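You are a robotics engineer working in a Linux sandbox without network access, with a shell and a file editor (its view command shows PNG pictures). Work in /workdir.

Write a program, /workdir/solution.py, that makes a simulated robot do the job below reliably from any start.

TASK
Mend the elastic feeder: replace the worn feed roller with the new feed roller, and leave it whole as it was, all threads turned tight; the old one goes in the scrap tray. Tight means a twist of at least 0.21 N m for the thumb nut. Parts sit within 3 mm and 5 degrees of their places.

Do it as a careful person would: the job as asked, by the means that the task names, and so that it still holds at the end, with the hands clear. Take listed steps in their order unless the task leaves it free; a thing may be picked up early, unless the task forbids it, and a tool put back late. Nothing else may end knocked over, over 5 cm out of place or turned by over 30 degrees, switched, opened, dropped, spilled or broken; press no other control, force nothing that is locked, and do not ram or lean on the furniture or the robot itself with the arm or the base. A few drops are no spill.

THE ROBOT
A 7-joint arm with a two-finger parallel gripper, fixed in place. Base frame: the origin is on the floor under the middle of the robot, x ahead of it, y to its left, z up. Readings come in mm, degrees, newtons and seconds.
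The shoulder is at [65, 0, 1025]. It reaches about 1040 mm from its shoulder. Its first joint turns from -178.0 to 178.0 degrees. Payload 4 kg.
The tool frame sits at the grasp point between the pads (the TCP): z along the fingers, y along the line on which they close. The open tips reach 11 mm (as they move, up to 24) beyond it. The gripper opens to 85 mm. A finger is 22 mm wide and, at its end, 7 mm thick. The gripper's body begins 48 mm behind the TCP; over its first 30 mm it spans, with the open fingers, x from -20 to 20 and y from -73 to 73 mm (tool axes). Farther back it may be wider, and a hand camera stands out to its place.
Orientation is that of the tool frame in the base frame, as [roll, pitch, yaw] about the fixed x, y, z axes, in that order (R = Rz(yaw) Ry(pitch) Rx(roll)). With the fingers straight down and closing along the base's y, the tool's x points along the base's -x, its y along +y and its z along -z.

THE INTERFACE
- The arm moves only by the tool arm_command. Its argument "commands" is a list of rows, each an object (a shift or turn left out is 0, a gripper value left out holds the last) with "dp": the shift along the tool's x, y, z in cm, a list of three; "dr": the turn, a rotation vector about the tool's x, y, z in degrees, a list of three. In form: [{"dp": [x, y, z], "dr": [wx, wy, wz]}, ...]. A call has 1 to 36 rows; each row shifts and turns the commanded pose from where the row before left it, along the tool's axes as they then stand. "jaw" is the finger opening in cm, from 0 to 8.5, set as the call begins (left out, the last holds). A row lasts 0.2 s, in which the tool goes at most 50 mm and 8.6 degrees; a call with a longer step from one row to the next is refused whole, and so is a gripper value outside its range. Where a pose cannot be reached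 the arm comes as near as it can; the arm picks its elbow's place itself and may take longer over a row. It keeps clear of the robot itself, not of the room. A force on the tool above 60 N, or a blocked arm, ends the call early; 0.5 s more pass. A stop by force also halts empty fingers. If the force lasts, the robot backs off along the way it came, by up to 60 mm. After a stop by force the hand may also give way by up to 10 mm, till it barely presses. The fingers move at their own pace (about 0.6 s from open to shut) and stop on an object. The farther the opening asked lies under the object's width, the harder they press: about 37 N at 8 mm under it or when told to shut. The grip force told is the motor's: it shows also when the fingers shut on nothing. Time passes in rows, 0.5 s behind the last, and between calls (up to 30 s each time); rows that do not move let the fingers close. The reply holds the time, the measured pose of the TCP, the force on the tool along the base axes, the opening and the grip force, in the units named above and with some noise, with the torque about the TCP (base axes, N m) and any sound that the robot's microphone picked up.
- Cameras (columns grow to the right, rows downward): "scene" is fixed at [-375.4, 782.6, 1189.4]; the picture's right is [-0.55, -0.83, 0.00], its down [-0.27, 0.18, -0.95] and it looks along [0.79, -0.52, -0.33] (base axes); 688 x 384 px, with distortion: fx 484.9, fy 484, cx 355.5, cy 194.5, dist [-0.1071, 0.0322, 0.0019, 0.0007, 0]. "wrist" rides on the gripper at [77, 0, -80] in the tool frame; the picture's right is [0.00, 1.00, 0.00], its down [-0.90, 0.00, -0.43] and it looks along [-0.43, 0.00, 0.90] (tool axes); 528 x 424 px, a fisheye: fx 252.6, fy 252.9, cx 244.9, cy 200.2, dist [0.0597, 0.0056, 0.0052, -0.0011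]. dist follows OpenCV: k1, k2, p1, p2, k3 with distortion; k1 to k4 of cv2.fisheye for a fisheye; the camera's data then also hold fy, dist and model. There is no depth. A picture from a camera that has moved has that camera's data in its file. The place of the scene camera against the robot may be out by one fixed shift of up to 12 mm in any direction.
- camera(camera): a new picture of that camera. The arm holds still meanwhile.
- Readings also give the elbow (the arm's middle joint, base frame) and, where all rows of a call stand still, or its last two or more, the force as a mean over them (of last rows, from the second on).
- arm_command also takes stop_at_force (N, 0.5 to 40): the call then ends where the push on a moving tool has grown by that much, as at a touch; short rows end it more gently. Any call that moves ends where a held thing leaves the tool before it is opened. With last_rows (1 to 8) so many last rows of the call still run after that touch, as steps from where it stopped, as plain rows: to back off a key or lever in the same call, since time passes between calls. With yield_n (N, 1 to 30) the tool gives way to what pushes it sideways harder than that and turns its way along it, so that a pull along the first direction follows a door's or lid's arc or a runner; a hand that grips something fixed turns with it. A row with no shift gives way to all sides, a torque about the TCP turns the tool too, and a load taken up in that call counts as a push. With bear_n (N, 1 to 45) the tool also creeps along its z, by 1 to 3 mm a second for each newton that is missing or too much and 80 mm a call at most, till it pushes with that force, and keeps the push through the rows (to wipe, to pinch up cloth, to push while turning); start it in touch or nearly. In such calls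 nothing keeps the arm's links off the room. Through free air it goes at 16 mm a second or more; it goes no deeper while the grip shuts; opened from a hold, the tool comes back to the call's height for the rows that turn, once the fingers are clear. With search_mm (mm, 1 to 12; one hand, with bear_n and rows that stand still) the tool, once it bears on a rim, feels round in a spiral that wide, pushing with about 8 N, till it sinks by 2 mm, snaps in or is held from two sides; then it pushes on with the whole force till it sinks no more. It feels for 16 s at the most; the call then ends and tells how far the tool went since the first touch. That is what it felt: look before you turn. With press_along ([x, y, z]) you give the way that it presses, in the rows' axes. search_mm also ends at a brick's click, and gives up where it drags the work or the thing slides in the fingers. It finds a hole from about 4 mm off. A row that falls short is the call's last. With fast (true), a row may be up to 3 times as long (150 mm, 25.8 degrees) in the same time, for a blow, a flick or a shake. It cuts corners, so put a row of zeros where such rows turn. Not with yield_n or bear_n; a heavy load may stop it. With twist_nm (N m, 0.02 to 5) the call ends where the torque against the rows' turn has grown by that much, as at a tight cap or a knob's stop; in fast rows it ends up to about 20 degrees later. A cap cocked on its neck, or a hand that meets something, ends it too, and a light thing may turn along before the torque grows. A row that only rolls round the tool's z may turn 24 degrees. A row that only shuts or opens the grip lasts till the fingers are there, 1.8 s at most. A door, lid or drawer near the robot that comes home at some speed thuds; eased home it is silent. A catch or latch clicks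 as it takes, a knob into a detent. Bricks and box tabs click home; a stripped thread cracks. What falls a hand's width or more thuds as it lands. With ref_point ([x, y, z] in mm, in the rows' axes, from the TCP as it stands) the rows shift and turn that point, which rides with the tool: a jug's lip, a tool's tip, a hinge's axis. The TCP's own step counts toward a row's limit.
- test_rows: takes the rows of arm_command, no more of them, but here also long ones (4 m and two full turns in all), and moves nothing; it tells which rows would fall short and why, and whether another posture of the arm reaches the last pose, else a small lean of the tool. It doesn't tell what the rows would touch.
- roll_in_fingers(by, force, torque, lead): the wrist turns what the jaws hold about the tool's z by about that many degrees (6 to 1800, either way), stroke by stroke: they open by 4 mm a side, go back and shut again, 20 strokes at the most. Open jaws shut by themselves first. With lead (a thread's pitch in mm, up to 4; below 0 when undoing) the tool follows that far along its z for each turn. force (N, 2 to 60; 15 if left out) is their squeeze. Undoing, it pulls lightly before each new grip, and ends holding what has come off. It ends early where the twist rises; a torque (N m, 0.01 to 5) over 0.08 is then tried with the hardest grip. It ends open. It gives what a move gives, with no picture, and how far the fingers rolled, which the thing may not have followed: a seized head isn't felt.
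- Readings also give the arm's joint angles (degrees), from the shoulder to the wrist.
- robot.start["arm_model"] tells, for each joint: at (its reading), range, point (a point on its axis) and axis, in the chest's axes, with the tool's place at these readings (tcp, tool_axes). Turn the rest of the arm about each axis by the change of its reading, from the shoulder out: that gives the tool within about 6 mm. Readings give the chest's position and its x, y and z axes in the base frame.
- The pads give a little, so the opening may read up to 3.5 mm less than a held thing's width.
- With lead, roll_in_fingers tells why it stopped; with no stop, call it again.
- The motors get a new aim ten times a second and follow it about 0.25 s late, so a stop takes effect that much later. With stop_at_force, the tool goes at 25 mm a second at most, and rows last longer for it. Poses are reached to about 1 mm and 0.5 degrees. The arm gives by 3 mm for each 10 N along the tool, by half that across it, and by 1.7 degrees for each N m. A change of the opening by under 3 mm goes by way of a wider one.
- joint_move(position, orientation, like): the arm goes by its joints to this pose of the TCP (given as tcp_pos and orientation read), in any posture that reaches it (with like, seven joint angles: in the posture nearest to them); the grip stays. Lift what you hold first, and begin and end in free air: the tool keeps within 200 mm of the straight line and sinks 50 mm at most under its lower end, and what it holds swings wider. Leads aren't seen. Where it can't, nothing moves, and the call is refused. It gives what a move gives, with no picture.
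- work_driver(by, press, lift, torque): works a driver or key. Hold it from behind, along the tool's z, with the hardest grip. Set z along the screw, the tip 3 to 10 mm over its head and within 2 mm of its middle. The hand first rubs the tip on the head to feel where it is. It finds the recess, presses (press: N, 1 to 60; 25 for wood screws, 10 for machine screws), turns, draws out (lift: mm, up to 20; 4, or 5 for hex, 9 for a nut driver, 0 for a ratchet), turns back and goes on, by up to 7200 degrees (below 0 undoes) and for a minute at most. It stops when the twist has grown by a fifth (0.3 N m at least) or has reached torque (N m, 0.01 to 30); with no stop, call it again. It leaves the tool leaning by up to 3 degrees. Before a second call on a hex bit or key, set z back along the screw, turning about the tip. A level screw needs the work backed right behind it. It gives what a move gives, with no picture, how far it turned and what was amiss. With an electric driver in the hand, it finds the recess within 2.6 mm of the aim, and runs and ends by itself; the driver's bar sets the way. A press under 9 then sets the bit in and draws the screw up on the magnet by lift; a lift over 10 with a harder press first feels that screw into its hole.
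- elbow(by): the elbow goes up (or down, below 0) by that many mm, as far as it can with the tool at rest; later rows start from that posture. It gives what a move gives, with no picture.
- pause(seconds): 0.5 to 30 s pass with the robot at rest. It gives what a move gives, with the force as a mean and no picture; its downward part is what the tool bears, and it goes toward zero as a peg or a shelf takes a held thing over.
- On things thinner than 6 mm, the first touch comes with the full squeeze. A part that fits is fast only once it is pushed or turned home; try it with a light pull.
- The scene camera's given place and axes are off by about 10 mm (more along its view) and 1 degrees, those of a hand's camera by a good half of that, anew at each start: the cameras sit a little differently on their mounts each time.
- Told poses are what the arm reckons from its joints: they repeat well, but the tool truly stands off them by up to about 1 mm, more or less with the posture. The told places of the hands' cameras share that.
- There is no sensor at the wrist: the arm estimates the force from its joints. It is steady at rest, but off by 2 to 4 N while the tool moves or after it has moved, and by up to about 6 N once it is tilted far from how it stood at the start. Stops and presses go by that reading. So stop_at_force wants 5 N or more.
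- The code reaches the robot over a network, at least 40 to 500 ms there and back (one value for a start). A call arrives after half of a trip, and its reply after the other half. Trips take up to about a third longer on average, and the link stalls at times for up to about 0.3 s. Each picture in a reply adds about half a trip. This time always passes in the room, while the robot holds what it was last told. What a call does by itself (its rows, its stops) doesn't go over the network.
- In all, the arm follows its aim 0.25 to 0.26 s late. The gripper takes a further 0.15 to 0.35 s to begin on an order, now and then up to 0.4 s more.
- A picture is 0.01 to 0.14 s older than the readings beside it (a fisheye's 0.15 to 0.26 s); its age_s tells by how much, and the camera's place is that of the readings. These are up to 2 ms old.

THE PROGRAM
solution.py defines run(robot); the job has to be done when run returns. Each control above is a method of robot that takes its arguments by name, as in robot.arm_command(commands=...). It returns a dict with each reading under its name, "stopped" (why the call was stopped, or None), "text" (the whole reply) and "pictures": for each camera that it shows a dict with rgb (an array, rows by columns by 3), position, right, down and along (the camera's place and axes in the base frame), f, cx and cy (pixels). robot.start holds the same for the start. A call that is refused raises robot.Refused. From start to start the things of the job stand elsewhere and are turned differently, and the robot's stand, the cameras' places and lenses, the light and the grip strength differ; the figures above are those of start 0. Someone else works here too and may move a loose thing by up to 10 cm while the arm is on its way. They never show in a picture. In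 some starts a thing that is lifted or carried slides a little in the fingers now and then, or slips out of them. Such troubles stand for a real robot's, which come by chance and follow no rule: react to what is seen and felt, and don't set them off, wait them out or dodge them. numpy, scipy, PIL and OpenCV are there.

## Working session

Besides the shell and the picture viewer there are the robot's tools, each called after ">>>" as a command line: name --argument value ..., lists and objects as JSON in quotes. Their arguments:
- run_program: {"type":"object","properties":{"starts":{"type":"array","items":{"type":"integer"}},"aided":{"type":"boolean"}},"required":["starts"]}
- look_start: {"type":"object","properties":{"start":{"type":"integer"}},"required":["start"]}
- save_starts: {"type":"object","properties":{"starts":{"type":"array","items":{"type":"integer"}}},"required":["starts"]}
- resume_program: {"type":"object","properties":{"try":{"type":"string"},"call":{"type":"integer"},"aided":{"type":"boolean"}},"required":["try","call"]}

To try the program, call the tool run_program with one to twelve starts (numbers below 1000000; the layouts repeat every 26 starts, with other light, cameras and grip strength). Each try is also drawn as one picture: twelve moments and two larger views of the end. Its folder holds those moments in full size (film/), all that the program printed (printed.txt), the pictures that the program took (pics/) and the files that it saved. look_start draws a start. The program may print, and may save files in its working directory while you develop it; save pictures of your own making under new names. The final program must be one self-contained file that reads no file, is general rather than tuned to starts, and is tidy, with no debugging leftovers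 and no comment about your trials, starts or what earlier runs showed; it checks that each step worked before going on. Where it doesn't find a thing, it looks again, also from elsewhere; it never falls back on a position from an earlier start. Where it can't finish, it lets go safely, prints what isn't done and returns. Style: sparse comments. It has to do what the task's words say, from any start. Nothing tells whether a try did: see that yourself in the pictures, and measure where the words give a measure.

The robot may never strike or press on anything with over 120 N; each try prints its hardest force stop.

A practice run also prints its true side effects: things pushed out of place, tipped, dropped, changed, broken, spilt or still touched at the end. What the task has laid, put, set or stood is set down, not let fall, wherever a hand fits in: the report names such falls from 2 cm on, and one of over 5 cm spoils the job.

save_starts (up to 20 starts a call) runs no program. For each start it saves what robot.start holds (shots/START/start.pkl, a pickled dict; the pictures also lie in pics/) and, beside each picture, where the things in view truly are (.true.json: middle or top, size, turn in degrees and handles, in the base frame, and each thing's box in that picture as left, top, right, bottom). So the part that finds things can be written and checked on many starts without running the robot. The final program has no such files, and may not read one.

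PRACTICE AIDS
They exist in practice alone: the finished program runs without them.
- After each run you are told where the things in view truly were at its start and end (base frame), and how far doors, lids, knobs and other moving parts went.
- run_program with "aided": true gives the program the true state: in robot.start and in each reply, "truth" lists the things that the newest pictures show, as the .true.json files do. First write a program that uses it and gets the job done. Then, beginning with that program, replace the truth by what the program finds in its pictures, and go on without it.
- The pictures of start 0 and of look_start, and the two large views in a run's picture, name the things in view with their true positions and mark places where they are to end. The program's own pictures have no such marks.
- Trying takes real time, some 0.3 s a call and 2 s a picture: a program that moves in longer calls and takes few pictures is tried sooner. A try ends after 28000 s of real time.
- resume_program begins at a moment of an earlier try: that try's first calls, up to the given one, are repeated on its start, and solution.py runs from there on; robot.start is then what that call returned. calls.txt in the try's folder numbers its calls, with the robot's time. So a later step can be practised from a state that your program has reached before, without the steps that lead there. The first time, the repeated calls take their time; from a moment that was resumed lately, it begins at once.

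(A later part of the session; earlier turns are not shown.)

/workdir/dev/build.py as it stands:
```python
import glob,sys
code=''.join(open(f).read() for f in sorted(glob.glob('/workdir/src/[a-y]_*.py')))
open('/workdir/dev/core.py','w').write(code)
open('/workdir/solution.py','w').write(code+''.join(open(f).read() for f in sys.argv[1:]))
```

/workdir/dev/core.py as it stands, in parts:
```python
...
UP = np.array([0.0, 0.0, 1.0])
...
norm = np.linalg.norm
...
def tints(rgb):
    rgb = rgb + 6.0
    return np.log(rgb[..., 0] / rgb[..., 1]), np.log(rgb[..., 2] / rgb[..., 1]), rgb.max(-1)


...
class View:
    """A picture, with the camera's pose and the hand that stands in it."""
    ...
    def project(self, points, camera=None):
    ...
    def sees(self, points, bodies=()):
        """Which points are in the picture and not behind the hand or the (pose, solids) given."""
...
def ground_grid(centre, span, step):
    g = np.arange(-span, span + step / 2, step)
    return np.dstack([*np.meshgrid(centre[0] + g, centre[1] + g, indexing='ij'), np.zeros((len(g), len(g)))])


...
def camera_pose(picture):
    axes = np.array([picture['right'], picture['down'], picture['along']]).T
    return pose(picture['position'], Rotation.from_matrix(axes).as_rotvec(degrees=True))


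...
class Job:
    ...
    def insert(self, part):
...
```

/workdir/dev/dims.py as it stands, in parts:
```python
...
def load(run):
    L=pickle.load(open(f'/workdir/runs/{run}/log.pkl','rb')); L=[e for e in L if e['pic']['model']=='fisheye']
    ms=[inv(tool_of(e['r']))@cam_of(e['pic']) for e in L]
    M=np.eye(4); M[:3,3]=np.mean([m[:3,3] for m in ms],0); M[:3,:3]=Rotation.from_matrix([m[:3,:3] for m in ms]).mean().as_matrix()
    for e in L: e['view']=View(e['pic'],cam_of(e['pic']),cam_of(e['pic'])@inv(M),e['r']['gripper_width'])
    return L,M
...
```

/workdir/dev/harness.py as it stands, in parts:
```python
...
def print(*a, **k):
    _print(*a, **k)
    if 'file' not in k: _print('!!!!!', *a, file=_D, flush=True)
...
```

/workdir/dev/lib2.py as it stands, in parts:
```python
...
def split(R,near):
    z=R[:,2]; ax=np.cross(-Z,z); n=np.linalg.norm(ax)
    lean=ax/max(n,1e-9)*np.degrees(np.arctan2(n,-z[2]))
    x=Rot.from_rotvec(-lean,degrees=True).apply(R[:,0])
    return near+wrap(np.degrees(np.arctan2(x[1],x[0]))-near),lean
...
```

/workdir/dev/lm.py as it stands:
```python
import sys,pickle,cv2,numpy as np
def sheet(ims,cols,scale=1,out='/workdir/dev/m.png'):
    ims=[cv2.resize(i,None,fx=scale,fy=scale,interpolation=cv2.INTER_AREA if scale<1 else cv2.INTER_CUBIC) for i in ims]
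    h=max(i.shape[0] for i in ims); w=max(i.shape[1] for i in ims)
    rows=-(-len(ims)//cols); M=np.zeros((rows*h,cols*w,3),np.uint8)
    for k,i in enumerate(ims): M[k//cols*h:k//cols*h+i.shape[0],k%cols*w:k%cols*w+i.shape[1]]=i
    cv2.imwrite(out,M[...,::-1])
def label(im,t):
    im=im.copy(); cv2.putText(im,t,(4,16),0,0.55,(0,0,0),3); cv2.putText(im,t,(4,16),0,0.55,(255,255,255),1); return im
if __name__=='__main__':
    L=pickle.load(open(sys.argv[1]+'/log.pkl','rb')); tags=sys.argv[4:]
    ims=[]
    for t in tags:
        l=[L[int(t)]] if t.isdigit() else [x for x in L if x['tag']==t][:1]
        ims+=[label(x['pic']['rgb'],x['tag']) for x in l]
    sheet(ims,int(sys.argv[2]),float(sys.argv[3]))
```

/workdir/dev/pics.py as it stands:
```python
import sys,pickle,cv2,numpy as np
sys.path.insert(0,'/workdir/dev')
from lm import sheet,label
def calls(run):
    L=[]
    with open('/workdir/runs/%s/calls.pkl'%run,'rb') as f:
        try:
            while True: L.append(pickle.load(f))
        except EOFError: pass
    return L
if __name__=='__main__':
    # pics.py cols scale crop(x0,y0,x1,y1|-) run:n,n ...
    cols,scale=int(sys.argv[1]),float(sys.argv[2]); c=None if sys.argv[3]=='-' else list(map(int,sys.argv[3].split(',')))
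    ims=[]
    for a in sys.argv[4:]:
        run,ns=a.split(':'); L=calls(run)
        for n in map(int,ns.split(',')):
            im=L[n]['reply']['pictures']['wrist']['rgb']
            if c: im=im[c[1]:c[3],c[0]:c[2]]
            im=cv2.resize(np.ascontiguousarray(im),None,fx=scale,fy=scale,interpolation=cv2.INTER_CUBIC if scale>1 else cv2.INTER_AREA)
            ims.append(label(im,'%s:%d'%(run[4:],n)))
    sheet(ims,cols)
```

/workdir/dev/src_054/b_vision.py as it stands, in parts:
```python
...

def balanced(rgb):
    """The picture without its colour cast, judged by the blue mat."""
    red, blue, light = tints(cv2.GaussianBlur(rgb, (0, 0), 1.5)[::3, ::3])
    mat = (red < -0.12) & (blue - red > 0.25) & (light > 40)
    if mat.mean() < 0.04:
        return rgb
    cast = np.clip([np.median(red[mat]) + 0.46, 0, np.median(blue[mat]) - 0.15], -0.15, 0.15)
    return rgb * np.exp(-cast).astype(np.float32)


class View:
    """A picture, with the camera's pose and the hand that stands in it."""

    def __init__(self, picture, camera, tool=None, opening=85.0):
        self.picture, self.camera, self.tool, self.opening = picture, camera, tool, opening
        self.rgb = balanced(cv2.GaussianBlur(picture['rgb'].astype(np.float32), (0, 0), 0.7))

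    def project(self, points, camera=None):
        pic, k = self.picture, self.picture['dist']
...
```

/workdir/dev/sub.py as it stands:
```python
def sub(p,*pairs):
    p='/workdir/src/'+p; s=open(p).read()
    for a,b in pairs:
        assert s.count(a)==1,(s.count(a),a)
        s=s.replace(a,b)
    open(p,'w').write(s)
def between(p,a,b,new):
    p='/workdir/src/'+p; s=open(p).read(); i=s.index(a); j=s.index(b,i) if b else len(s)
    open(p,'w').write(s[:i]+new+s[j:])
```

View /workdir/dev/m.png

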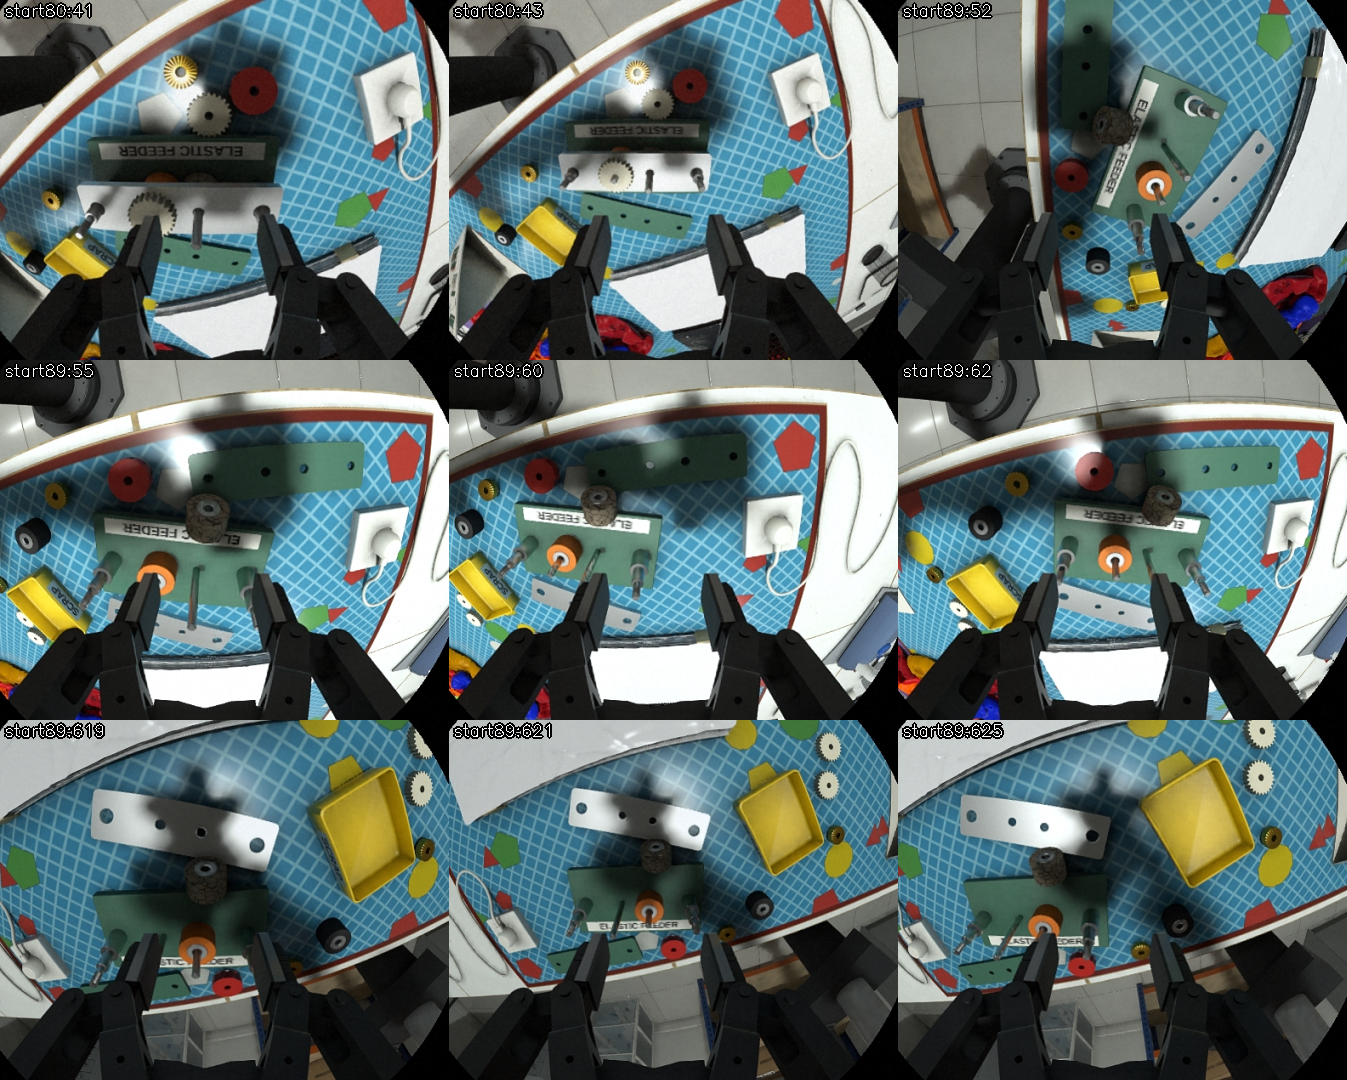

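```bash
cd /workdir && cat src/c_feeder.py src/d_bench.py
```

```text
# ---------------------------------------------------------------- the feeder

class Part:
    """On its shaft a part is rise above its seat; off it, rise is None and place is its pose.

    A round one that lies tipped by tilt, toward the x of its place, has the place that it would have if righted.
    """

    def __init__(self, name, kind, seat=None, rise=0.0):
        self.name, self.kind, self.seat, self.rise = name, kind, seat, rise
        self.place, self.tilt, self.hand_yaw, self.fell = None, 0.0, None, False

    @property
    def seated(self):
        return self.rise == 0


class Feeder:
    """Its frame has x along the plates and the origin on the bench, under the middle of the base."""

    def __init__(self):
        self.pose = None
        self.wheel = Part('hand wheel', WHEEL, pose((-20.5, 0, 81)))
        self.nuts = [Part('thumb nut', NUT, pose((u, 0, 81))) for u in (-78, 78)]
        self.top = Part('top plate', TOP_PLATE, pose((0, 0, 73)))
        self.gears = [Part('gear', GEAR, upright((u, 0, 58), yaw)) for u, yaw in ((-20.5, 0), (20.5, 7.5))]
        self.bearing = Part('bearing plate', BEARING_PLATE, pose((0, 0, 50)))
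        self.worn = Part('worn feed roller', WORN_ROLLER, pose((-20.5, 0, 16)))
        self.new = Part('new feed roller', NEW_ROLLER, pose((-20.5, 0, 16)), None)
        self.stack = [self.wheel, *self.nuts, self.top, *self.gears, self.bearing]
        self.parts = [*self.stack, self.worn, self.new]

    def items(self):
        fixed = [(BASE, np.eye(4)), (PINCH_ROLLER, pose((20.5, 0, 16)))]
        return fixed + [(part.kind, part.seat) for part in self.parts if part.seated]

    def bodies(self, at, without=None):
        return [(at, SHAFTS)] + [(at @ seat, kind.solids) for kind, seat in self.items() if seat is not without]

    def place_of(self, part):
        return part.place if part.rise is None else self.pose @ part.seat @ pose(UP * part.rise)

    def record(self, part, place):
        kind, tilt = part.kind, tilt_of(place)
        part.rise, part.tilt = None, tilt if tilt > (12 if kind.round else 4) else 0.0
        if tilt > 1.5 and (kind.round or not part.tilt):
            axis, half = place[:3, 2] * np.sign(place[2, 2]), UP * kind.height / 2
            yaw = np.degrees(np.arctan2(axis[1], axis[0])) if kind.round else yaw_of(place)
            place = upright(apply(place, half) - half, yaw)
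        height = place[2, 3] - self.pose[2, 3]
        part.place = raised(place, -height) if height < 3 and not part.tilt else place
        if part.seat is not None and not part.tilt:
            offset = inv(self.pose @ part.seat) @ place
            if norm(offset[:2, 3]) < 2.5 and (kind.round or abs(wrap(yaw_of(offset), 180)) < 3):
                part.rise = offset[2, 3] if offset[2, 3] > 2.5 else 0.0

    def shelves(self, point=None):
        """The heights of the bench, the base and the plates; with a point, of those under it."""
        u, v, _ = (0, 0, 0) if point is None else np.abs(apply(inv(self.pose), point))
        return [0.0] + [seat[2, 3] + kind.height for kind, seat in self.items()
                        if not kind.round and u < kind.length / 2 and v < kind.width / 2]

    def ramps(self):
        """Poses of a plate that leans on the base's edge, or from the base on what stands on it."""
        upper = (26, 58) if self.bearing.seated else (20, 46)
        for (v, z), rolls in (((56, 16), (20, 30, 42)), (upper, (45, 57, 70))):
            for side in (0, 180):
                for roll in rolls:
                    yield self.pose @ pose(turn=UP * side) @ pose((0, v, z), (-roll, 0, 0)) @ pose((0, 15, 0))

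    def edges(self, view, at, bodies=()):
        items, found = self.items(), []
        for kind, seat in items:
            if kind is not GEAR:
                others = [(at @ s, k.solids) for k, s in items if s is not seat]
                edges = view.edges_of(kind, at @ seat, [(at, SHAFTS), *others, *bodies])[0]
                edges[:, 0] += seat[:3, 3]
                found.append(edges)
        return np.concatenate(found)

    def fit(self, view, at, bodies=(), rise=0.01):
        """The pose near the one given that fits the picture best, and how well it fits (0 to 1)."""
        for reaches in ((6, 4, 3), (2, 1.5, 1.5)):
            edges = self.edges(view, at, bodies)
            if len(edges) < 30:
                return at, 0.0
            x, found = fit_edges([(view, edges)], lambda x: [(view.camera, at @ upright(x[:3], x[3]))],
                                 [4, 4, rise, 2], reaches)
            at = at @ upright(x[:3], x[3])
        return at, agreement(edges, found)

    def search(self, view, centre, span, yaws, bodies=(), rise=0.01):
        items = self.items()
        plates = [seat[2, 3] for kind, seat in items if not kind.round and kind is not BASE]
        showing = [(kind, seat) for kind, seat in items if kind is BASE or seat[2, 3] >= max(plates, default=0)]
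        return best_of(self.fit(view, at, bodies, rise) for at in matches(view, showing, pose(centre), span, yaws, bodies))


def agreement(edges, found):
    """The share found of the lengthwise or of the crosswise edges, whichever is less."""
    weights = edges[:, 1, :2] ** 2
    return (found @ weights / np.maximum(weights.sum(0), 15)).min()


# ---------------------------------------------------------------- room on the bench
# Room is reckoned in discs about the tool: (x, y, radius, height over the bench).

LEANS = (35, -55)       # the hand's lean before and after a quarter turn of a part; its camera goes down first
LEANING_HAND = [(-220, 0, 50, 80), (-280, 0, 50, 115), (-160, 0, 50, 45), (-100, 0, 50, 25), (-45, 0, 65, 25),
                (60, 0, 55, 25), (125, 0, 45, 25), (170, 0, 50, 115)]
UPPER_HAND = [(0, 0, 55, 115), (0, -56, 24, 115), (0, 56, 24, 115), (80, 0, 32, 115)]
SLANT = 22.0            # the hand's lean away from something tall
SLANTED_HAND = [(100, 0, 32, 25), (45, 0, 55, 115), (45, -56, 24, 115), (45, 56, 24, 115), (0, -36, 16, 25), (0, 36, 16, 25)]


def hand_discs(width):
    discs = [(0, 0, 50, 80), (40, 0, 24, 45), (80, 0, 32, 80)]
    for s in (-1, 1):
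        discs += [(0, s * (width / 2 + 10), 13, 5), (0, s * (width / 2 + 20), 16, 25), (0, s * 56, 24, 45)]
    return discs


def part_discs(kind, height=0):
    if kind.round:
        return [(0, 0, kind.width / 2, height)]
    r = kind.width / 4
    return [(x, y, r + 2, height) for x in np.linspace(r - kind.length / 2, kind.length / 2 - r, 8) for y in (-r, r)]


def extent(kind, place, extra=0.0):
    return place, kind.length / 2 + extra, kind.width / 2 + extra, kind.height


def depth_in(cells):
    """How deep each cell lies in the region, in cells; below zero outside it."""
    return ndimage.distance_transform_edt(cells) - ndimage.distance_transform_edt(~cells) + 0.5 - cells


def broad(cells, radius):
    """What is left of a region without its parts narrower than the radius, with a margin."""
    return ndimage.distance_transform_edt(ndimage.distance_transform_edt(cells) <= radius) < radius + 4


def hull(cells):
    outline = cv2.convexHull(np.argwhere(cells)[:, ::-1].astype(np.int32))
    return cv2.fillConvexPoly(np.zeros(cells.shape, np.uint8), outline, 1) > 0


def beyond_near_edge(grid, mat):
    """The cells on the robot's side of the longest straight edge of the mat that faces it."""
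    ways = [heading(angle) for angle in np.arange(0, 360, 0.5)]
    depths = ((way, np.sort(grid[mat] @ way)) for way in ways)
    way, depth = max(depths, key=lambda entry: (entry[1] < entry[1][5] + 12).sum() * (SHOULDER @ entry[0] < entry[1][0]))
    return grid @ way < depth[5] + 15


class Bench:
    """The space over the bench counts as free where a camera has seen the mat through it; higher up, only over the mat."""
    STEP, SPAN = 5.0, 800.0

    def __init__(self, centre, views):
        self.level = centre[2]
        self.grid = ground_grid(centre, self.SPAN, self.STEP) + UP * self.level
        self.radius = norm((self.grid - SHOULDER)[..., :2], axis=2)
        self.free = {height: np.zeros(self.radius.shape, bool) for height in (0, 5, 25, 45, 80)}
        for view in views:
            mat = colour_mask(cv2.GaussianBlur(view.rgb, (0, 0), 1.3), 'mat').astype(np.uint8)
            mat, below = cv2.morphologyEx(mat, cv2.MORPH_OPEN, np.ones((3, 3))), False
            for height, free in self.free.items():
                points = self.grid + UP * height
                clear = cv2.remap(mat, view.project(points).astype(np.float32), None, cv2.INTER_NEAREST) > 0
                clear[clear] = view.sees(points[clear])
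                free |= clear | below
                below = free
        labels, _ = ndimage.label(ndimage.binary_opening(self.free[0]))
        mat = labels == np.bincount(labels[labels > 0], minlength=2)[1:].argmax() + 1
        mat, aisle = hull(mat), beyond_near_edge(self.grid, mat)
        self.inside = depth_in(mat) * self.STEP
        flat = ~broad(~self.free[0] & ~aisle, 38 / self.STEP)    # small patches are prints on the mat
        self.printed = ~self.free[0] & flat
        self.free[115] = self.free[0].copy()
        for height, free in self.free.items():
            free |= aisle
            free |= flat & ~broad(~free, 38 / self.STEP)
        self.free[0] &= mat

    def read(self, chart, points):
        cells = (points - self.grid[0, 0])[..., :2].reshape(-1, 2) / self.STEP
        return ndimage.map_coordinates(chart, cells.T, order=1, mode='nearest').reshape(points.shape[:-1])

    def inset(self, points):
        """How far the points lie inside the mat's outline."""
        return self.read(self.inside, points)

    def under(self, place, length, width):
        local = apply(inv(place), self.grid)
        return (np.abs(local[..., 0]) < length) & (np.abs(local[..., 1]) < width)

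    def mark(self, thing, free):
        place, length, width, top = thing
        cells = self.under(place, length, width)
        self.printed[cells] = False
        for height, layer in self.free.items():
            if free or height < top:
                layer[cells & ((self.inside > 0) | (height > 0))] = free
        self.free[115] |= depth_in(self.free[80]) * self.STEP > 70

    def room(self, things):
        """For each height the distance to the nearest obstacle, these things included."""
        taken = [(self.under(place, length, width), top) for place, length, width, top in things]
        return {height: depth_in(free & ~np.any([cells for cells, top in taken if top > height], 0)) * self.STEP
                for height, free in self.free.items()}

    def margins(self, room, points, yaw, discs):
        return np.array([self.read(room[height], points + heading(yaw) * x + heading(yaw + 90) * y) - radius
                         for x, y, radius, height in discs])

    def crowding(self, room, points, yaw, discs):
        """A cost, like a detour in mm, for discs that come close to obstacles."""
        margins = self.margins(room, points, yaw, discs) - [[8 * (disc[3] >= 80)] for disc in discs]
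        return np.maximum(16 - margins.min(0), 0) ** 2 + 300 * np.maximum(4 - margins, 0).sum(0)

    def spot(self, kind, things, feeder, yaw, leans=()):
        """A free place for a part and the hand round it, a hand's width from the feeder and turned about as given."""
        room, near = self.room(things), feeder[:3, 3]
        cells = (room[0] > 10) & (self.radius > 300) & (self.radius < REACH - 8)
        points = self.grid[cells]
        if not len(points):
            raise Failed('there is no room on the bench')
        way = self.read(room[115], np.linspace(near, points, 8)).min(0)
        apart = -depth_in(self.under(*extent(BASE, feeder)[:3]))[cells] * self.STEP - kind.width / 2
        cost = (norm(points - near, axis=1) + 3 * np.maximum(70 - apart, 0) + 200 * (way < 115)
                + 4 * np.maximum(80 - self.inside[cells], 0))
        if kind.round:
            cost += 150 * (depth_in(self.printed)[cells] * self.STEP > -kind.width / 2)
        discs = [*hand_discs(kind.width), *part_discs(kind), *part_discs(kind, 115), *(LEANING_HAND if leans else [])]
        options = []
        for turn in range(-180, 180, 15):
            total = (cost + 0.3 * abs(turn) + self.crowding(room, points, yaw + turn, discs)
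                     + 1e5 * (np.abs(wrap(yaw + turn - azimuth(points))) > 140))
            for lean in leans:
                wrist = apply(upright(UP * 30, yaw + turn) @ pose(turn=(0, lean, 0)), UP * HAND_LENGTH) + points
                span = norm(wrist - SHOULDER, axis=1)
                total += 1e5 * ((span < 340) | (span > ARM_LENGTH - 35))
            options.append((upright(points[total.argmin()], yaw + turn), -total.min()))
        return best_of(options)[0]

    def passable(self, way, discs):
        room = self.room([])
        return all(self.margins(room, tool[None, :3, 3], yaw_of(tool), UPPER_HAND + discs).min() > 0 for tool in way)

    def open_near(self, point, yaw):
        """The nearest point over which the hand has room at carrying height."""
        points = point + ground_grid((0, 0), 140, 10).reshape(-1, 3)
        margins = self.margins(self.room([]), points, yaw, UPPER_HAND).min(0)
        return points[np.argmin(norm(points - point, axis=1) + 20 * np.maximum(3 - margins, 0))]
```

```bash
cd /workdir && python dev/pics.py 2 1 - 054_start96:8,11,30,36
```

```text
(no output)
```

View /workdir/dev/m.png

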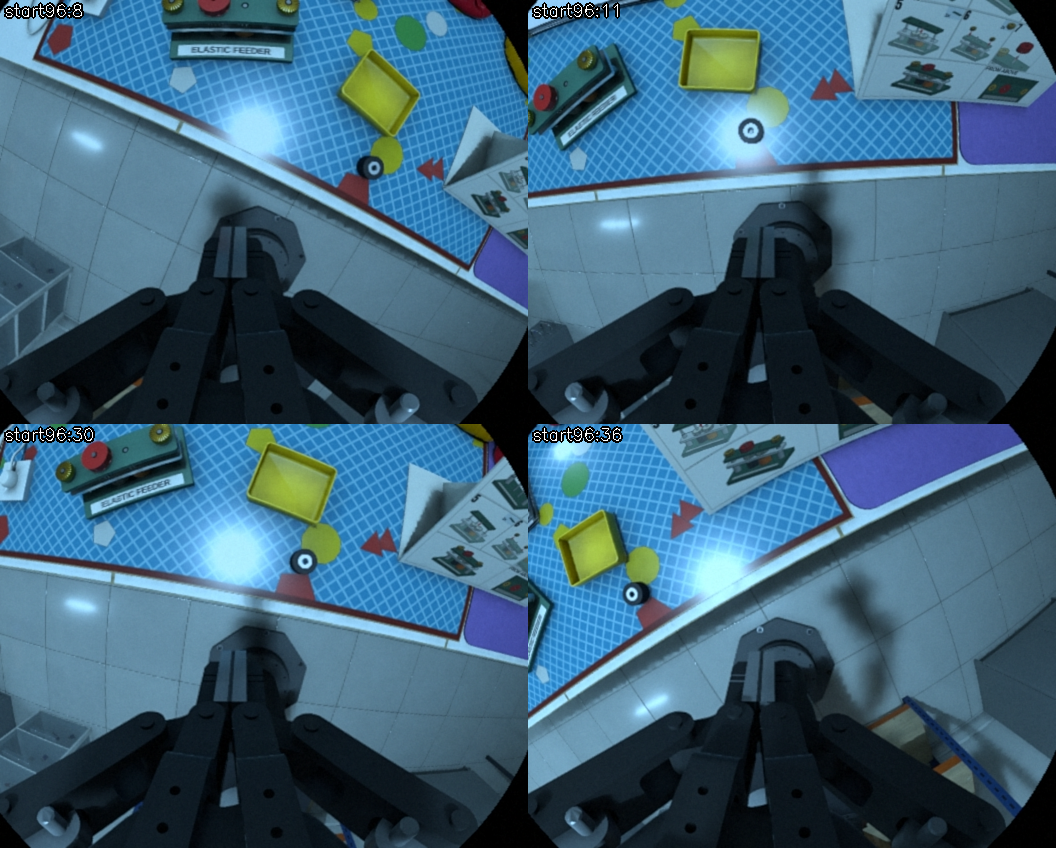

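```bash
cd /workdir/dev && python build.py >/dev/null; cat > t_cast.py <<'E'
import glob,pickle,sys,numpy as np,cv2
from core import *
seen=set(); out=[]
for r in sorted(glob.glob('/workdir/runs/*/calls.pkl')):
    s=int(r.split('start')[1].split('/')[0])
    if s in seen: continue
    E=[]
    try:
        with open(r,'rb') as f:
            for _ in range(26): E.append(pickle.load(f))
    except Exception: pass
    E=[e for e in E if e['name']=='camera']
    if len(E)<6 or 'survey' not in E[0].get('who',[]): continue
    seen.add(s); out.append((s,[(e['reply']['pictures']['wrist'],e['reply'].get('truth')) for e in E]))
pickle.dump(out,open('cast.pkl','wb'))
rows=[]
for s,E in out:
    mats=[];tr=[];est=[];wh=[]
    for pic,truth in E[:3]:
        v=View(pic,camera_pose(pic)); raw=cv2.GaussianBlur(pic['rgb'].astype(np.float32),(0,0),1.5)
        red,blue,light=tints(raw[::3,::3]); m=(red<-0.12)&(blue-red>0.25)&(light>40)
        est.append((np.median(red[m])+0.46,np.median(blue[m])-0.15,m.mean()))
        for t in truth or []:
            if t['name']=='scrap':
                c=np.array(t.get('centre',t.get('top'))); g=ground_grid(c,25,5)+UP*c[2]; tr.append(np.median(cv2.remap(raw,v.project(g).astype(np.float32),None,1).reshape(-1,3),0))
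            if t['name']=='elastic feeder base':
                c=np.array(t['centre']); g=ground_grid(c,170,5)+UP*704; g=g[(norm((g-c)[...,:2],axis=2)>130)&v.sees(g)]
                if len(g)>200:
                    p=cv2.remap(raw,v.project(g)[None].astype(np.float32),None,1)[0]; a,b,_=tints(p); k=b-a>0.3
                    if k.any(): mats.append((np.median(a[k]),np.median(b[k]),np.median(p[k].max(1))))
    if mats and tr:
        a,b,l=tints(np.mean(tr,0)); rows.append((s,*np.mean(mats,0),a,b,l,*np.mean(est,0)))
rows.sort(key=lambda r:r[1]-r[2])
for r in rows: print('%3d mat %.2f %.2f %3.0f tray %.2f %.2f %3.0f est %.2f %.2f share %.2f | tray-mat %.2f'%(*r,r[4]-r[1]))
E
python t_cast.py
```

```text
 96 mat -0.82 0.34 202 tray -0.17 -1.06 188 est 0.12 0.01 share 0.78 | tray-mat 0.66
 43 mat -0.51 0.20 159 tray 0.15 -1.07 158 est -0.04 0.05 share 0.30 | tray-mat 0.66
 45 mat -0.53 0.18 160 tray 0.10 -1.22  91 est -0.05 0.03 share 0.26 | tray-mat 0.63
 58 mat -0.50 0.21 207 tray 0.15 -1.18 245 est -0.03 0.06 share 0.30 | tray-mat 0.65
 74 mat -0.49 0.19 185 tray 0.14 -0.82 235 est -0.02 0.04 share 0.17 | tray-mat 0.63
 89 mat -0.54 0.15 174 tray 0.13 -1.06 234 est -0.07 -0.01 share 0.25 | tray-mat 0.66
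 78 mat -0.52 0.15 167 tray 0.15 -0.96 187 est -0.05 0.00 share 0.27 | tray-mat 0.67
 80 mat -0.53 0.15 172 tray 0.13 -0.99 232 est -0.04 -0.01 share 0.22 | tray-mat 0.66
 75 mat -0.51 0.17 177 tray 0.12 -0.81 232 est -0.03 0.01 share 0.27 | tray-mat 0.63
 62 mat -0.51 0.17 191 tray 0.11 -0.77 242 est -0.04 0.02 share 0.22 | tray-mat 0.62
 72 mat -0.48 0.19 161 tray 0.18 -1.06 211 est -0.02 0.05 share 0.23 | tray-mat 0.66
 87 mat -0.50 0.17 189 tray 0.14 -1.13 205 est -0.04 0.02 share 0.28 | tray-mat 0.64
 61 mat -0.47 0.19 189 tray 0.17 -1.10 206 est -0.00 0.04 share 0.29 | tray-mat 0.65
 67 mat -0.48 0.17 128 tray 0.17 -0.86 183 est -0.02 0.02 share 0.25 | tray-mat 0.66
 76 mat -0.48 0.17 167 tray 0.15 -0.86 217 est -0.01 0.02 share 0.21 | tray-mat 0.63
 92 mat -0.49 0.15 168 tray 0.13 -0.85 221 est -0.02 0.00 share 0.25 | tray-mat 0.63
 38 mat -0.49 0.16 200 tray 0.12 -1.01 255 est -0.02 0.01 share 0.17 | tray-mat 0.61
  6 mat -0.49 0.15 165 tray 0.16 -1.11 213 est -0.01 -0.00 share 0.29 | tray-mat 0.64
 30 mat -0.47 0.16 224 tray 0.07 -1.04 175 est -0.02 0.01 share 0.20 | tray-mat 0.54
 52 mat -0.48 0.15 221 tray 0.05 -0.83 261 est -0.01 0.00 share 0.24 | tray-mat 0.53
  1 mat -0.50 0.13 167 tray 0.14 -1.19 230 est -0.01 -0.03 share 0.16 | tray-mat 0.64
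 54 mat -0.50 0.13 150 tray 0.16 -1.00 213 est -0.03 -0.02 share 0.24 | tray-mat 0.65
 34 mat -0.48 0.15 196 tray 0.13 -1.01 233 est -0.02 -0.00 share 0.28 | tray-mat 0.61
 63 mat -0.47 0.15 173 tray 0.16 -1.00 238 est 0.01 -0.01 share 0.25 | tray-mat 0.63
  2 mat -0.47 0.15 193 tray 0.12 -1.00 246 est 0.01 -0.01 share 0.21 | tray-mat 0.59
 91 mat -0.47 0.13 185 tray 0.17 -1.16 254 est 0.01 -0.02 share 0.23 | tray-mat 0.64
 68 mat -0.46 0.14 183 tray 0.16 -0.96 241 est -0.01 -0.01 share 0.17 | tray-mat 0.62
 59 mat -0.46 0.14 190 tray 0.16 -0.87 257 est 0.02 -0.02 share 0.19 | tray-mat 0.62
 88 mat -0.45 0.14 200 tray 0.11 -0.78 258 est 0.01 -0.01 share 0.22 | tray-mat 0.56
  0 mat -0.44 0.14 197 tray 0.14 -0.86 260 est 0.03 -0.01 share 0.25 | tray-mat 0.58
 93 mat -0.46 0.12 178 tray 0.11 -0.54 231 est -0.01 -0.03 share 0.24 | tray-mat 0.57
  3 mat -0.43 0.15 165 tray 0.20 -1.12 245 est 0.04 -0.01 share 0.21 | tray-mat 0.63
 31 mat -0.45 0.13 178 tray 0.15 -0.93 254 est 0.02 -0.02 share 0.28 | tray-mat 0.59
 98 mat -0.43 0.14 181 tray 0.15 -0.75 250 est 0.04 -0.01 share 0.21 | tray-mat 0.58
 55 mat -0.44 0.11 183 tray 0.16 -1.05 253 est 0.03 -0.04 share 0.21 | tray-mat 0.61
 70 mat -0.45 0.10 163 tray 0.19 -1.35 229 est 0.01 -0.05 share 0.17 | tray-mat 0.64
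  4 mat -0.44 0.11 180 tray 0.19 -1.11 224 est 0.02 -0.04 share 0.19 | tray-mat 0.62
 85 mat -0.44 0.10 204 tray 0.04 -0.85 260 est 0.03 -0.05 share 0.19 | tray-mat 0.48
 25 mat -0.45 0.09 201 tray 0.12 -0.96 258 est 0.03 -0.06 share 0.16 | tray-mat 0.56
 66 mat -0.43 0.08 173 tray 0.17 -0.89 258 est 0.04 -0.07 share 0.24 | tray-mat 0.60
 94 mat -0.38 0.11 168 tray 0.24 -1.00 243 est 0.08 -0.03 share 0.16 | tray-mat 0.62
  8 mat -0.39 0.09 175 tray 0.18 -1.14 253 est 0.06 -0.06 share 0.27 | tray-mat 0.57
 65 mat -0.40 0.06 144 tray 0.24 -1.26 234 est 0.07 -0.09 share 0.20 | tray-mat 0.63
 73 mat -0.38 0.06 161 tray 0.23 -1.05 252 est 0.08 -0.09 share 0.21 | tray-mat 0.60
```

>>> save_starts --starts '[96,5001,5002,5003,5004,5005,5006,5007,5008,5009,5010,5011,5012,5013,5014,5015,5016,5017,5018,5019]'

```text
shots/96: start.pkl, pics/000_scene.true.json, pics/000_wrist.true.json
shots/5001: start.pkl, pics/000_scene.true.json, pics/000_wrist.true.json
shots/5002: start.pkl, pics/000_scene.true.json, pics/000_wrist.true.json
shots/5003: start.pkl, pics/000_scene.true.json, pics/000_wrist.true.json
shots/5004: start.pkl, pics/000_scene.true.json, pics/000_wrist.true.json
shots/5005: start.pkl, pics/000_scene.true.json, pics/000_wrist.true.json
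shots/5006: start.pkl, pics/000_scene.true.json, pics/000_wrist.true.json
shots/5007: start.pkl, pics/000_scene.true.json, pics/000_wrist.true.json
shots/5008: start.pkl, pics/000_scene.true.json, pics/000_wrist.true.json
shots/5009: start.pkl, pics/000_scene.true.json, pics/000_wrist.true.json
shots/5010: start.pkl, pics/000_scene.true.json, pics/000_wrist.true.json
shots/5011: start.pkl, pics/000_scene.true.json, pics/000_wrist.true.json
shots/5012: start.pkl, pics/000_scene.true.json, pics/000_wrist.true.json
shots/5013: start.pkl, pics/000_scene.true.json, pics/000_wrist.true.json
shots/5014: start.pkl, pics/000_scene.true.json, pics/000_wrist.true.json
shots/5015: start.pkl, pics/000_scene.true.json, pics/000_wrist.true.json
shots/5016: start.pkl, pics/000_scene.true.json, pics/000_wrist.true.json
shots/5017: start.pkl, pics/000_scene.true.json, pics/000_wrist.true.json
shots/5018: start.pkl, pics/000_scene.true.json, pics/000_wrist.true.json
shots/5019: start.pkl, pics/000_scene.true.json, pics/000_wrist.true.json
```

```bash
cd /workdir; ls shots | tr '\n' ' '
```

```text
0 1 10 11 12 13 14 15 16 17 18 19 2 20 21 22 23 24 25 3 4 5 5001 5002 5003 5004 5005 5006 5007 5008 5009 5010 5011 5012 5013 5014 5015 5016 5017 5018 5019 6 7 8 9 96 
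```

>>> save_starts --starts '[5020,5021,5022,5023,5024,5025,5026,5027,5028,5029,5030,5031,5032,5033,5034,5035,5036,5037,5038,5039]'

```text
shots/5020: start.pkl, pics/000_scene.true.json, pics/000_wrist.true.json
shots/5021: start.pkl, pics/000_scene.true.json, pics/000_wrist.true.json
shots/5022: start.pkl, pics/000_scene.true.json, pics/000_wrist.true.json
shots/5023: start.pkl, pics/000_scene.true.json, pics/000_wrist.true.json
shots/5024: start.pkl, pics/000_scene.true.json, pics/000_wrist.true.json
shots/5025: start.pkl, pics/000_scene.true.json, pics/000_wrist.true.json
shots/5026: start.pkl, pics/000_scene.true.json, pics/000_wrist.true.json
shots/5027: start.pkl, pics/000_scene.true.json, pics/000_wrist.true.json
shots/5028: start.pkl, pics/000_scene.true.json, pics/000_wrist.true.json
shots/5029: start.pkl, pics/000_scene.true.json, pics/000_wrist.true.json
shots/5030: start.pkl, pics/000_scene.true.json, pics/000_wrist.true.json
shots/5031: start.pkl, pics/000_scene.true.json, pics/000_wrist.true.json
shots/5032: start.pkl, pics/000_scene.true.json, pics/000_wrist.true.json
shots/5033: start.pkl, pics/000_scene.true.json, pics/000_wrist.true.json
shots/5034: start.pkl, pics/000_scene.true.json, pics/000_wrist.true.json
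shots/5035: start.pkl, pics/000_scene.true.json, pics/000_wrist.true.json
shots/5036: start.pkl, pics/000_scene.true.json, pics/000_wrist.true.json
shots/5037: start.pkl, pics/000_scene.true.json, pics/000_wrist.true.json
shots/5038: start.pkl, pics/000_scene.true.json, pics/000_wrist.true.json
shots/5039: start.pkl, pics/000_scene.true.json, pics/000_wrist.true.json
```

>>> save_starts --starts '[5040,5041,5042,5043,5044,5045,5046,5047,5048,5049,5050,5051,5052,5053,5054,5055,5056,5057,5058,5059]'

```text
shots/5040: start.pkl, pics/000_scene.true.json, pics/000_wrist.true.json
shots/5041: start.pkl, pics/000_scene.true.json, pics/000_wrist.true.json
shots/5042: start.pkl, pics/000_scene.true.json, pics/000_wrist.true.json
shots/5043: start.pkl, pics/000_scene.true.json, pics/000_wrist.true.json
shots/5044: start.pkl, pics/000_scene.true.json, pics/000_wrist.true.json
shots/5045: start.pkl, pics/000_scene.true.json, pics/000_wrist.true.json
shots/5046: start.pkl, pics/000_scene.true.json, pics/000_wrist.true.json
shots/5047: start.pkl, pics/000_scene.true.json, pics/000_wrist.true.json
shots/5048: start.pkl, pics/000_scene.true.json, pics/000_wrist.true.json
shots/5049: start.pkl, pics/000_scene.true.json, pics/000_wrist.true.json
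shots/5050: start.pkl, pics/000_scene.true.json, pics/000_wrist.true.json
shots/5051: start.pkl, pics/000_scene.true.json, pics/000_wrist.true.json
shots/5052: start.pkl, pics/000_scene.true.json, pics/000_wrist.true.json
shots/5053: start.pkl, pics/000_scene.true.json, pics/000_wrist.true.json
shots/5054: start.pkl, pics/000_scene.true.json, pics/000_wrist.true.json
shots/5055: start.pkl, pics/000_scene.true.json, pics/000_wrist.true.json
shots/5056: start.pkl, pics/000_scene.true.json, pics/000_wrist.true.json
shots/5057: start.pkl, pics/000_scene.true.json, pics/000_wrist.true.json
shots/5058: start.pkl, pics/000_scene.true.json, pics/000_wrist.true.json
shots/5059: start.pkl, pics/000_scene.true.json, pics/000_wrist.true.json
```

```bash
cd /workdir/dev; cat > t_sheet.py <<'E'
import pickle,glob,sys,cv2,numpy as np
from lm import sheet,label
S=[96]+list(range(5001,5060)); ims=[]
for s in S:
    p=pickle.load(open('/workdir/shots/%d/start.pkl'%s,'rb'))['pictures']
    ims.append(label(np.hstack([cv2.resize(p['scene']['rgb'],(150,84),interpolation=cv2.INTER_AREA),cv2.resize(p['wrist']['rgb'],(104,84),interpolation=cv2.INTER_AREA)]),str(s)))
sheet(ims,6)
E
python t_sheet.py
```

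```text
(no output)
```

View /workdir/dev/m.png

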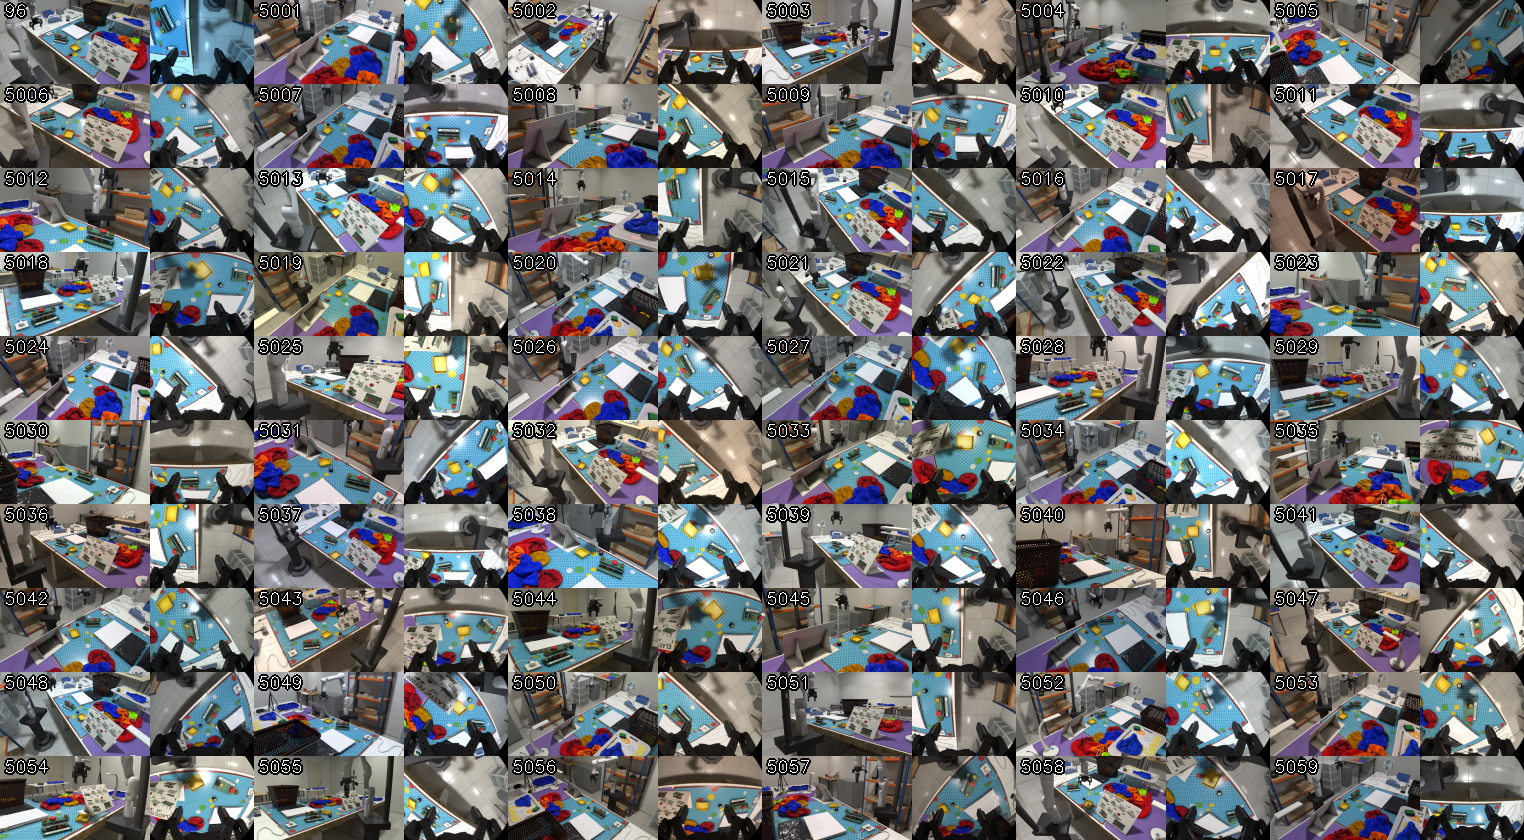

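```bash
cd /workdir/dev; cat > t_cast2.py <<'E'
import pickle,glob,sys,cv2,numpy as np
from core import *
out=pickle.load(open('cast.pkl','rb'))
rows=[]
for s,E in out:
    g=[]
    for pic,truth in E:
        raw=cv2.GaussianBlur(pic['rgb'].astype(np.float32),(0,0),2.5)
        p=raw[330:420:3,150:350:3].reshape(-1,3); p=p[p.max(1)<70]; a,b,l=tints(p); g.append((np.median(a),np.median(b),np.median(l)))
    mats=[]
    for pic,truth in E[:3]:
        v=View(pic,camera_pose(pic)); raw=cv2.GaussianBlur(pic['rgb'].astype(np.float32),(0,0),1.5)
        for t in truth or []:
            if t['name']=='elastic feeder base':
                c=np.array(t['centre']); G=ground_grid(c,170,5)+UP*704; G=G[(norm((G-c)[...,:2],axis=2)>130)&v.sees(G)]
                if len(G)>200:
                    p=cv2.remap(raw,v.project(G)[None].astype(np.float32),None,1)[0]; a,b,_=tints(p); k=b-a>0.3
                    if k.any(): mats.append((np.median(a[k])+.46,np.median(b[k])-.15))
    if mats: rows.append((s,*np.mean(mats,0),*np.mean(g,0),*np.std(g,0)[:2]))
rows.sort(key=lambda r:r[1]-r[2])
for r in rows[::3]: print('%3d cast %.2f %.2f hand %.2f %.2f %3.0f sd %.2f %.2f'%r)
R=np.array(rows); print(np.std(R[1:,1:3]-R[1:,3:5],0), np.mean(R[1:,1:3]-R[1:,3:5],0))
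E
python t_cast2.py
```

```text
 96 cast -0.36 0.19 hand -0.45 0.23  40 sd 0.02 0.01
 58 cast -0.04 0.06 hand -0.04 0.08  37 sd 0.02 0.01
 78 cast -0.06 0.00 hand -0.05 0.00  30 sd 0.02 0.01
 62 cast -0.05 0.02 hand -0.09 0.05  35 sd 0.05 0.02
 61 cast -0.01 0.04 hand -0.03 0.05  39 sd 0.03 0.01
 92 cast -0.03 0.00 hand -0.04 0.02  32 sd 0.03 0.02
 30 cast -0.01 0.01 hand -0.05 0.04  40 sd 0.03 0.01
 54 cast -0.04 -0.02 hand -0.04 -0.03  29 sd 0.03 0.01
  2 cast -0.01 -0.00 hand 0.00 -0.01  39 sd 0.02 0.01
 59 cast 0.00 -0.01 hand -0.01 -0.01  34 sd 0.03 0.02
 93 cast -0.00 -0.03 hand -0.02 -0.02  32 sd 0.05 0.02
 98 cast 0.03 -0.01 hand 0.01 0.01  29 sd 0.05 0.02
  4 cast 0.02 -0.04 hand 0.01 -0.04  33 sd 0.03 0.01
 66 cast 0.03 -0.07 hand 0.03 -0.07  38 sd 0.02 0.02
 65 cast 0.06 -0.09 hand 0.05 -0.09  31 sd 0.03 0.01
[0.01593619 0.01293238] [ 0.01174795 -0.00593946]
```

```bash
cd /workdir; python - <<'E'
import sys; sys.path.insert(0,'dev')
from sub import *
between('src/b_vision.py','def balanced(rgb):','class View:','''def balanced(rgb, on_hand):
    """The picture without its colour cast, judged by the black hand or the grey room, then by the blue mat."""
    red, blue, light = tints(cv2.GaussianBlur(rgb, (0, 0), 1.5)[::3, ::3])
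    grey = np.s_[-30:-2, len(red[0]) // 3:-len(red[0]) // 3] if on_hand else np.s_[:]
    dark = light[grey] <= np.percentile(light[grey], 60 if on_hand else 100)
    cast = np.array([np.median(red[grey][dark]), 0, np.median(blue[grey][dark])])
    red, blue = red - cast[0], blue - cast[2]
    mat = (red < -0.12) & (blue - red > 0.25) & (light > 40)
    if mat.mean() > 0.04:
        cast += np.clip([np.median(red[mat]) + 0.46, 0, np.median(blue[mat]) - 0.15], -0.15, 0.15)
    gain = np.exp(-cast)
    return np.minimum(rgb * gain, 255 * gain.min()).astype(np.float32)


''')
sub('src/b_vision.py',("(0, 0), 0.7))","(0, 0), 0.7), tool is not None)"))
E
sed -n 12,34p src/b_vision.py; python dev/build.py
```

```text
    return np.log(rgb[..., 0] / rgb[..., 1]), np.log(rgb[..., 2] / rgb[..., 1]), rgb.max(-1)


def balanced(rgb):
    """The picture without its colour cast, judged by the blue mat."""
    red, blue, light = tints(cv2.GaussianBlur(rgb, (0, 0), 1.5)[::3, ::3])
    mat = (red < -0.12) & (blue - red > 0.25) & (light > 40)
    if mat.mean() < 0.04:
        return rgb
    cast = np.clip([np.median(red[mat]) + 0.46, 0, np.median(blue[mat]) - 0.15], -0.15, 0.15)
    return rgb * np.exp(-cast).astype(np.float32)


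class View:
    """A picture, with the camera's pose and the hand that stands in it."""

    def __init__(self, picture, camera, tool=None, opening=85.0):
        self.picture, self.camera, self.tool, self.opening = picture, camera, tool, opening
        self.rgb = balanced(cv2.GaussianBlur(picture['rgb'].astype(np.float32), (0, 0), 0.7))

    def project(self, points, camera=None):
        pic, k = self.picture, self.picture['dist']
        q = apply(inv(self.camera if camera is None else camera), points)Traceback (most recent call last):
  File "<stdin>", line 3, in <module>
  File "/workdir/dev/sub.py", line 8, in between
    p='/workdir/src/'+p; s=open(p).read(); i=s.index(a); j=s.index(b,i) if b else len(s)
                           ~~~~^^^
FileNotFoundError: [Errno 2] No such file or directory: '/workdir/src/src/b_vision.py'
```

>>> save_starts --starts '[5060,5061,5062,5063,5064,5065,5066,5067,5068,5069,5070,5071,5072,5073,5074,5075,5076,5077,5078,5079]'

```text
shots/5060: start.pkl, pics/000_scene.true.json, pics/000_wrist.true.json
shots/5061: start.pkl, pics/000_scene.true.json, pics/000_wrist.true.json
shots/5062: start.pkl, pics/000_scene.true.json, pics/000_wrist.true.json
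shots/5063: start.pkl, pics/000_scene.true.json, pics/000_wrist.true.json
shots/5064: start.pkl, pics/000_scene.true.json, pics/000_wrist.true.json
shots/5065: start.pkl, pics/000_scene.true.json, pics/000_wrist.true.json
shots/5066: start.pkl, pics/000_scene.true.json, pics/000_wrist.true.json
shots/5067: start.pkl, pics/000_scene.true.json, pics/000_wrist.true.json
shots/5068: start.pkl, pics/000_scene.true.json, pics/000_wrist.true.json
shots/5069: start.pkl, pics/000_scene.true.json, pics/000_wrist.true.json
shots/5070: start.pkl, pics/000_scene.true.json, pics/000_wrist.true.json
shots/5071: start.pkl, pics/000_scene.true.json, pics/000_wrist.true.json
shots/5072: start.pkl, pics/000_scene.true.json, pics/000_wrist.true.json
shots/5073: start.pkl, pics/000_scene.true.json, pics/000_wrist.true.json
shots/5074: start.pkl, pics/000_scene.true.json, pics/000_wrist.true.json
shots/5075: start.pkl, pics/000_scene.true.json, pics/000_wrist.true.json
shots/5076: start.pkl, pics/000_scene.true.json, pics/000_wrist.true.json
shots/5077: start.pkl, pics/000_scene.true.json, pics/000_wrist.true.json
shots/5078: start.pkl, pics/000_scene.true.json, pics/000_wrist.true.json
shots/5079: start.pkl, pics/000_scene.true.json, pics/000_wrist.true.json
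```

>>> save_starts --starts '[5080,5081,5082,5083,5084,5085,5086,5087,5088,5089,5090,5091,5092,5093,5094,5095,5096,5097,5098,5099]'

```text
shots/5080: start.pkl, pics/000_scene.true.json, pics/000_wrist.true.json
shots/5081: start.pkl, pics/000_scene.true.json, pics/000_wrist.true.json
shots/5082: start.pkl, pics/000_scene.true.json, pics/000_wrist.true.json
shots/5083: start.pkl, pics/000_scene.true.json, pics/000_wrist.true.json
shots/5084: start.pkl, pics/000_scene.true.json, pics/000_wrist.true.json
shots/5085: start.pkl, pics/000_scene.true.json, pics/000_wrist.true.json
shots/5086: start.pkl, pics/000_scene.true.json, pics/000_wrist.true.json
shots/5087: start.pkl, pics/000_scene.true.json, pics/000_wrist.true.json
shots/5088: start.pkl, pics/000_scene.true.json, pics/000_wrist.true.json
shots/5089: start.pkl, pics/000_scene.true.json, pics/000_wrist.true.json
shots/5090: start.pkl, pics/000_scene.true.json, pics/000_wrist.true.json
shots/5091: start.pkl, pics/000_scene.true.json, pics/000_wrist.true.json
shots/5092: start.pkl, pics/000_scene.true.json, pics/000_wrist.true.json
shots/5093: start.pkl, pics/000_scene.true.json, pics/000_wrist.true.json
shots/5094: start.pkl, pics/000_scene.true.json, pics/000_wrist.true.json
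shots/5095: start.pkl, pics/000_scene.true.json, pics/000_wrist.true.json
shots/5096: start.pkl, pics/000_scene.true.json, pics/000_wrist.true.json
shots/5097: start.pkl, pics/000_scene.true.json, pics/000_wrist.true.json
shots/5098: start.pkl, pics/000_scene.true.json, pics/000_wrist.true.json
shots/5099: start.pkl, pics/000_scene.true.json, pics/000_wrist.true.json
```

>>> save_starts --starts '[5100,5101,5102,5103,5104,5105,5106,5107,5108,5109,5110,5111,5112,5113,5114,5115,5116,5117,5118,5119]'

```text
shots/5100: start.pkl, pics/000_scene.true.json, pics/000_wrist.true.json
shots/5101: start.pkl, pics/000_scene.true.json, pics/000_wrist.true.json
shots/5102: start.pkl, pics/000_scene.true.json, pics/000_wrist.true.json
shots/5103: start.pkl, pics/000_scene.true.json, pics/000_wrist.true.json
shots/5104: start.pkl, pics/000_scene.true.json, pics/000_wrist.true.json
shots/5105: start.pkl, pics/000_scene.true.json, pics/000_wrist.true.json
shots/5106: start.pkl, pics/000_scene.true.json, pics/000_wrist.true.json
shots/5107: start.pkl, pics/000_scene.true.json, pics/000_wrist.true.json
shots/5108: start.pkl, pics/000_scene.true.json, pics/000_wrist.true.json
shots/5109: start.pkl, pics/000_scene.true.json, pics/000_wrist.true.json
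shots/5110: start.pkl, pics/000_scene.true.json, pics/000_wrist.true.json
shots/5111: start.pkl, pics/000_scene.true.json, pics/000_wrist.true.json
shots/5112: start.pkl, pics/000_scene.true.json, pics/000_wrist.true.json
shots/5113: start.pkl, pics/000_scene.true.json, pics/000_wrist.true.json
shots/5114: start.pkl, pics/000_scene.true.json, pics/000_wrist.true.json
shots/5115: start.pkl, pics/000_scene.true.json, pics/000_wrist.true.json
shots/5116: start.pkl, pics/000_scene.true.json, pics/000_wrist.true.json
shots/5117: start.pkl, pics/000_scene.true.json, pics/000_wrist.true.json
shots/5118: start.pkl, pics/000_scene.true.json, pics/000_wrist.true.json
shots/5119: start.pkl, pics/000_scene.true.json, pics/000_wrist.true.json
```

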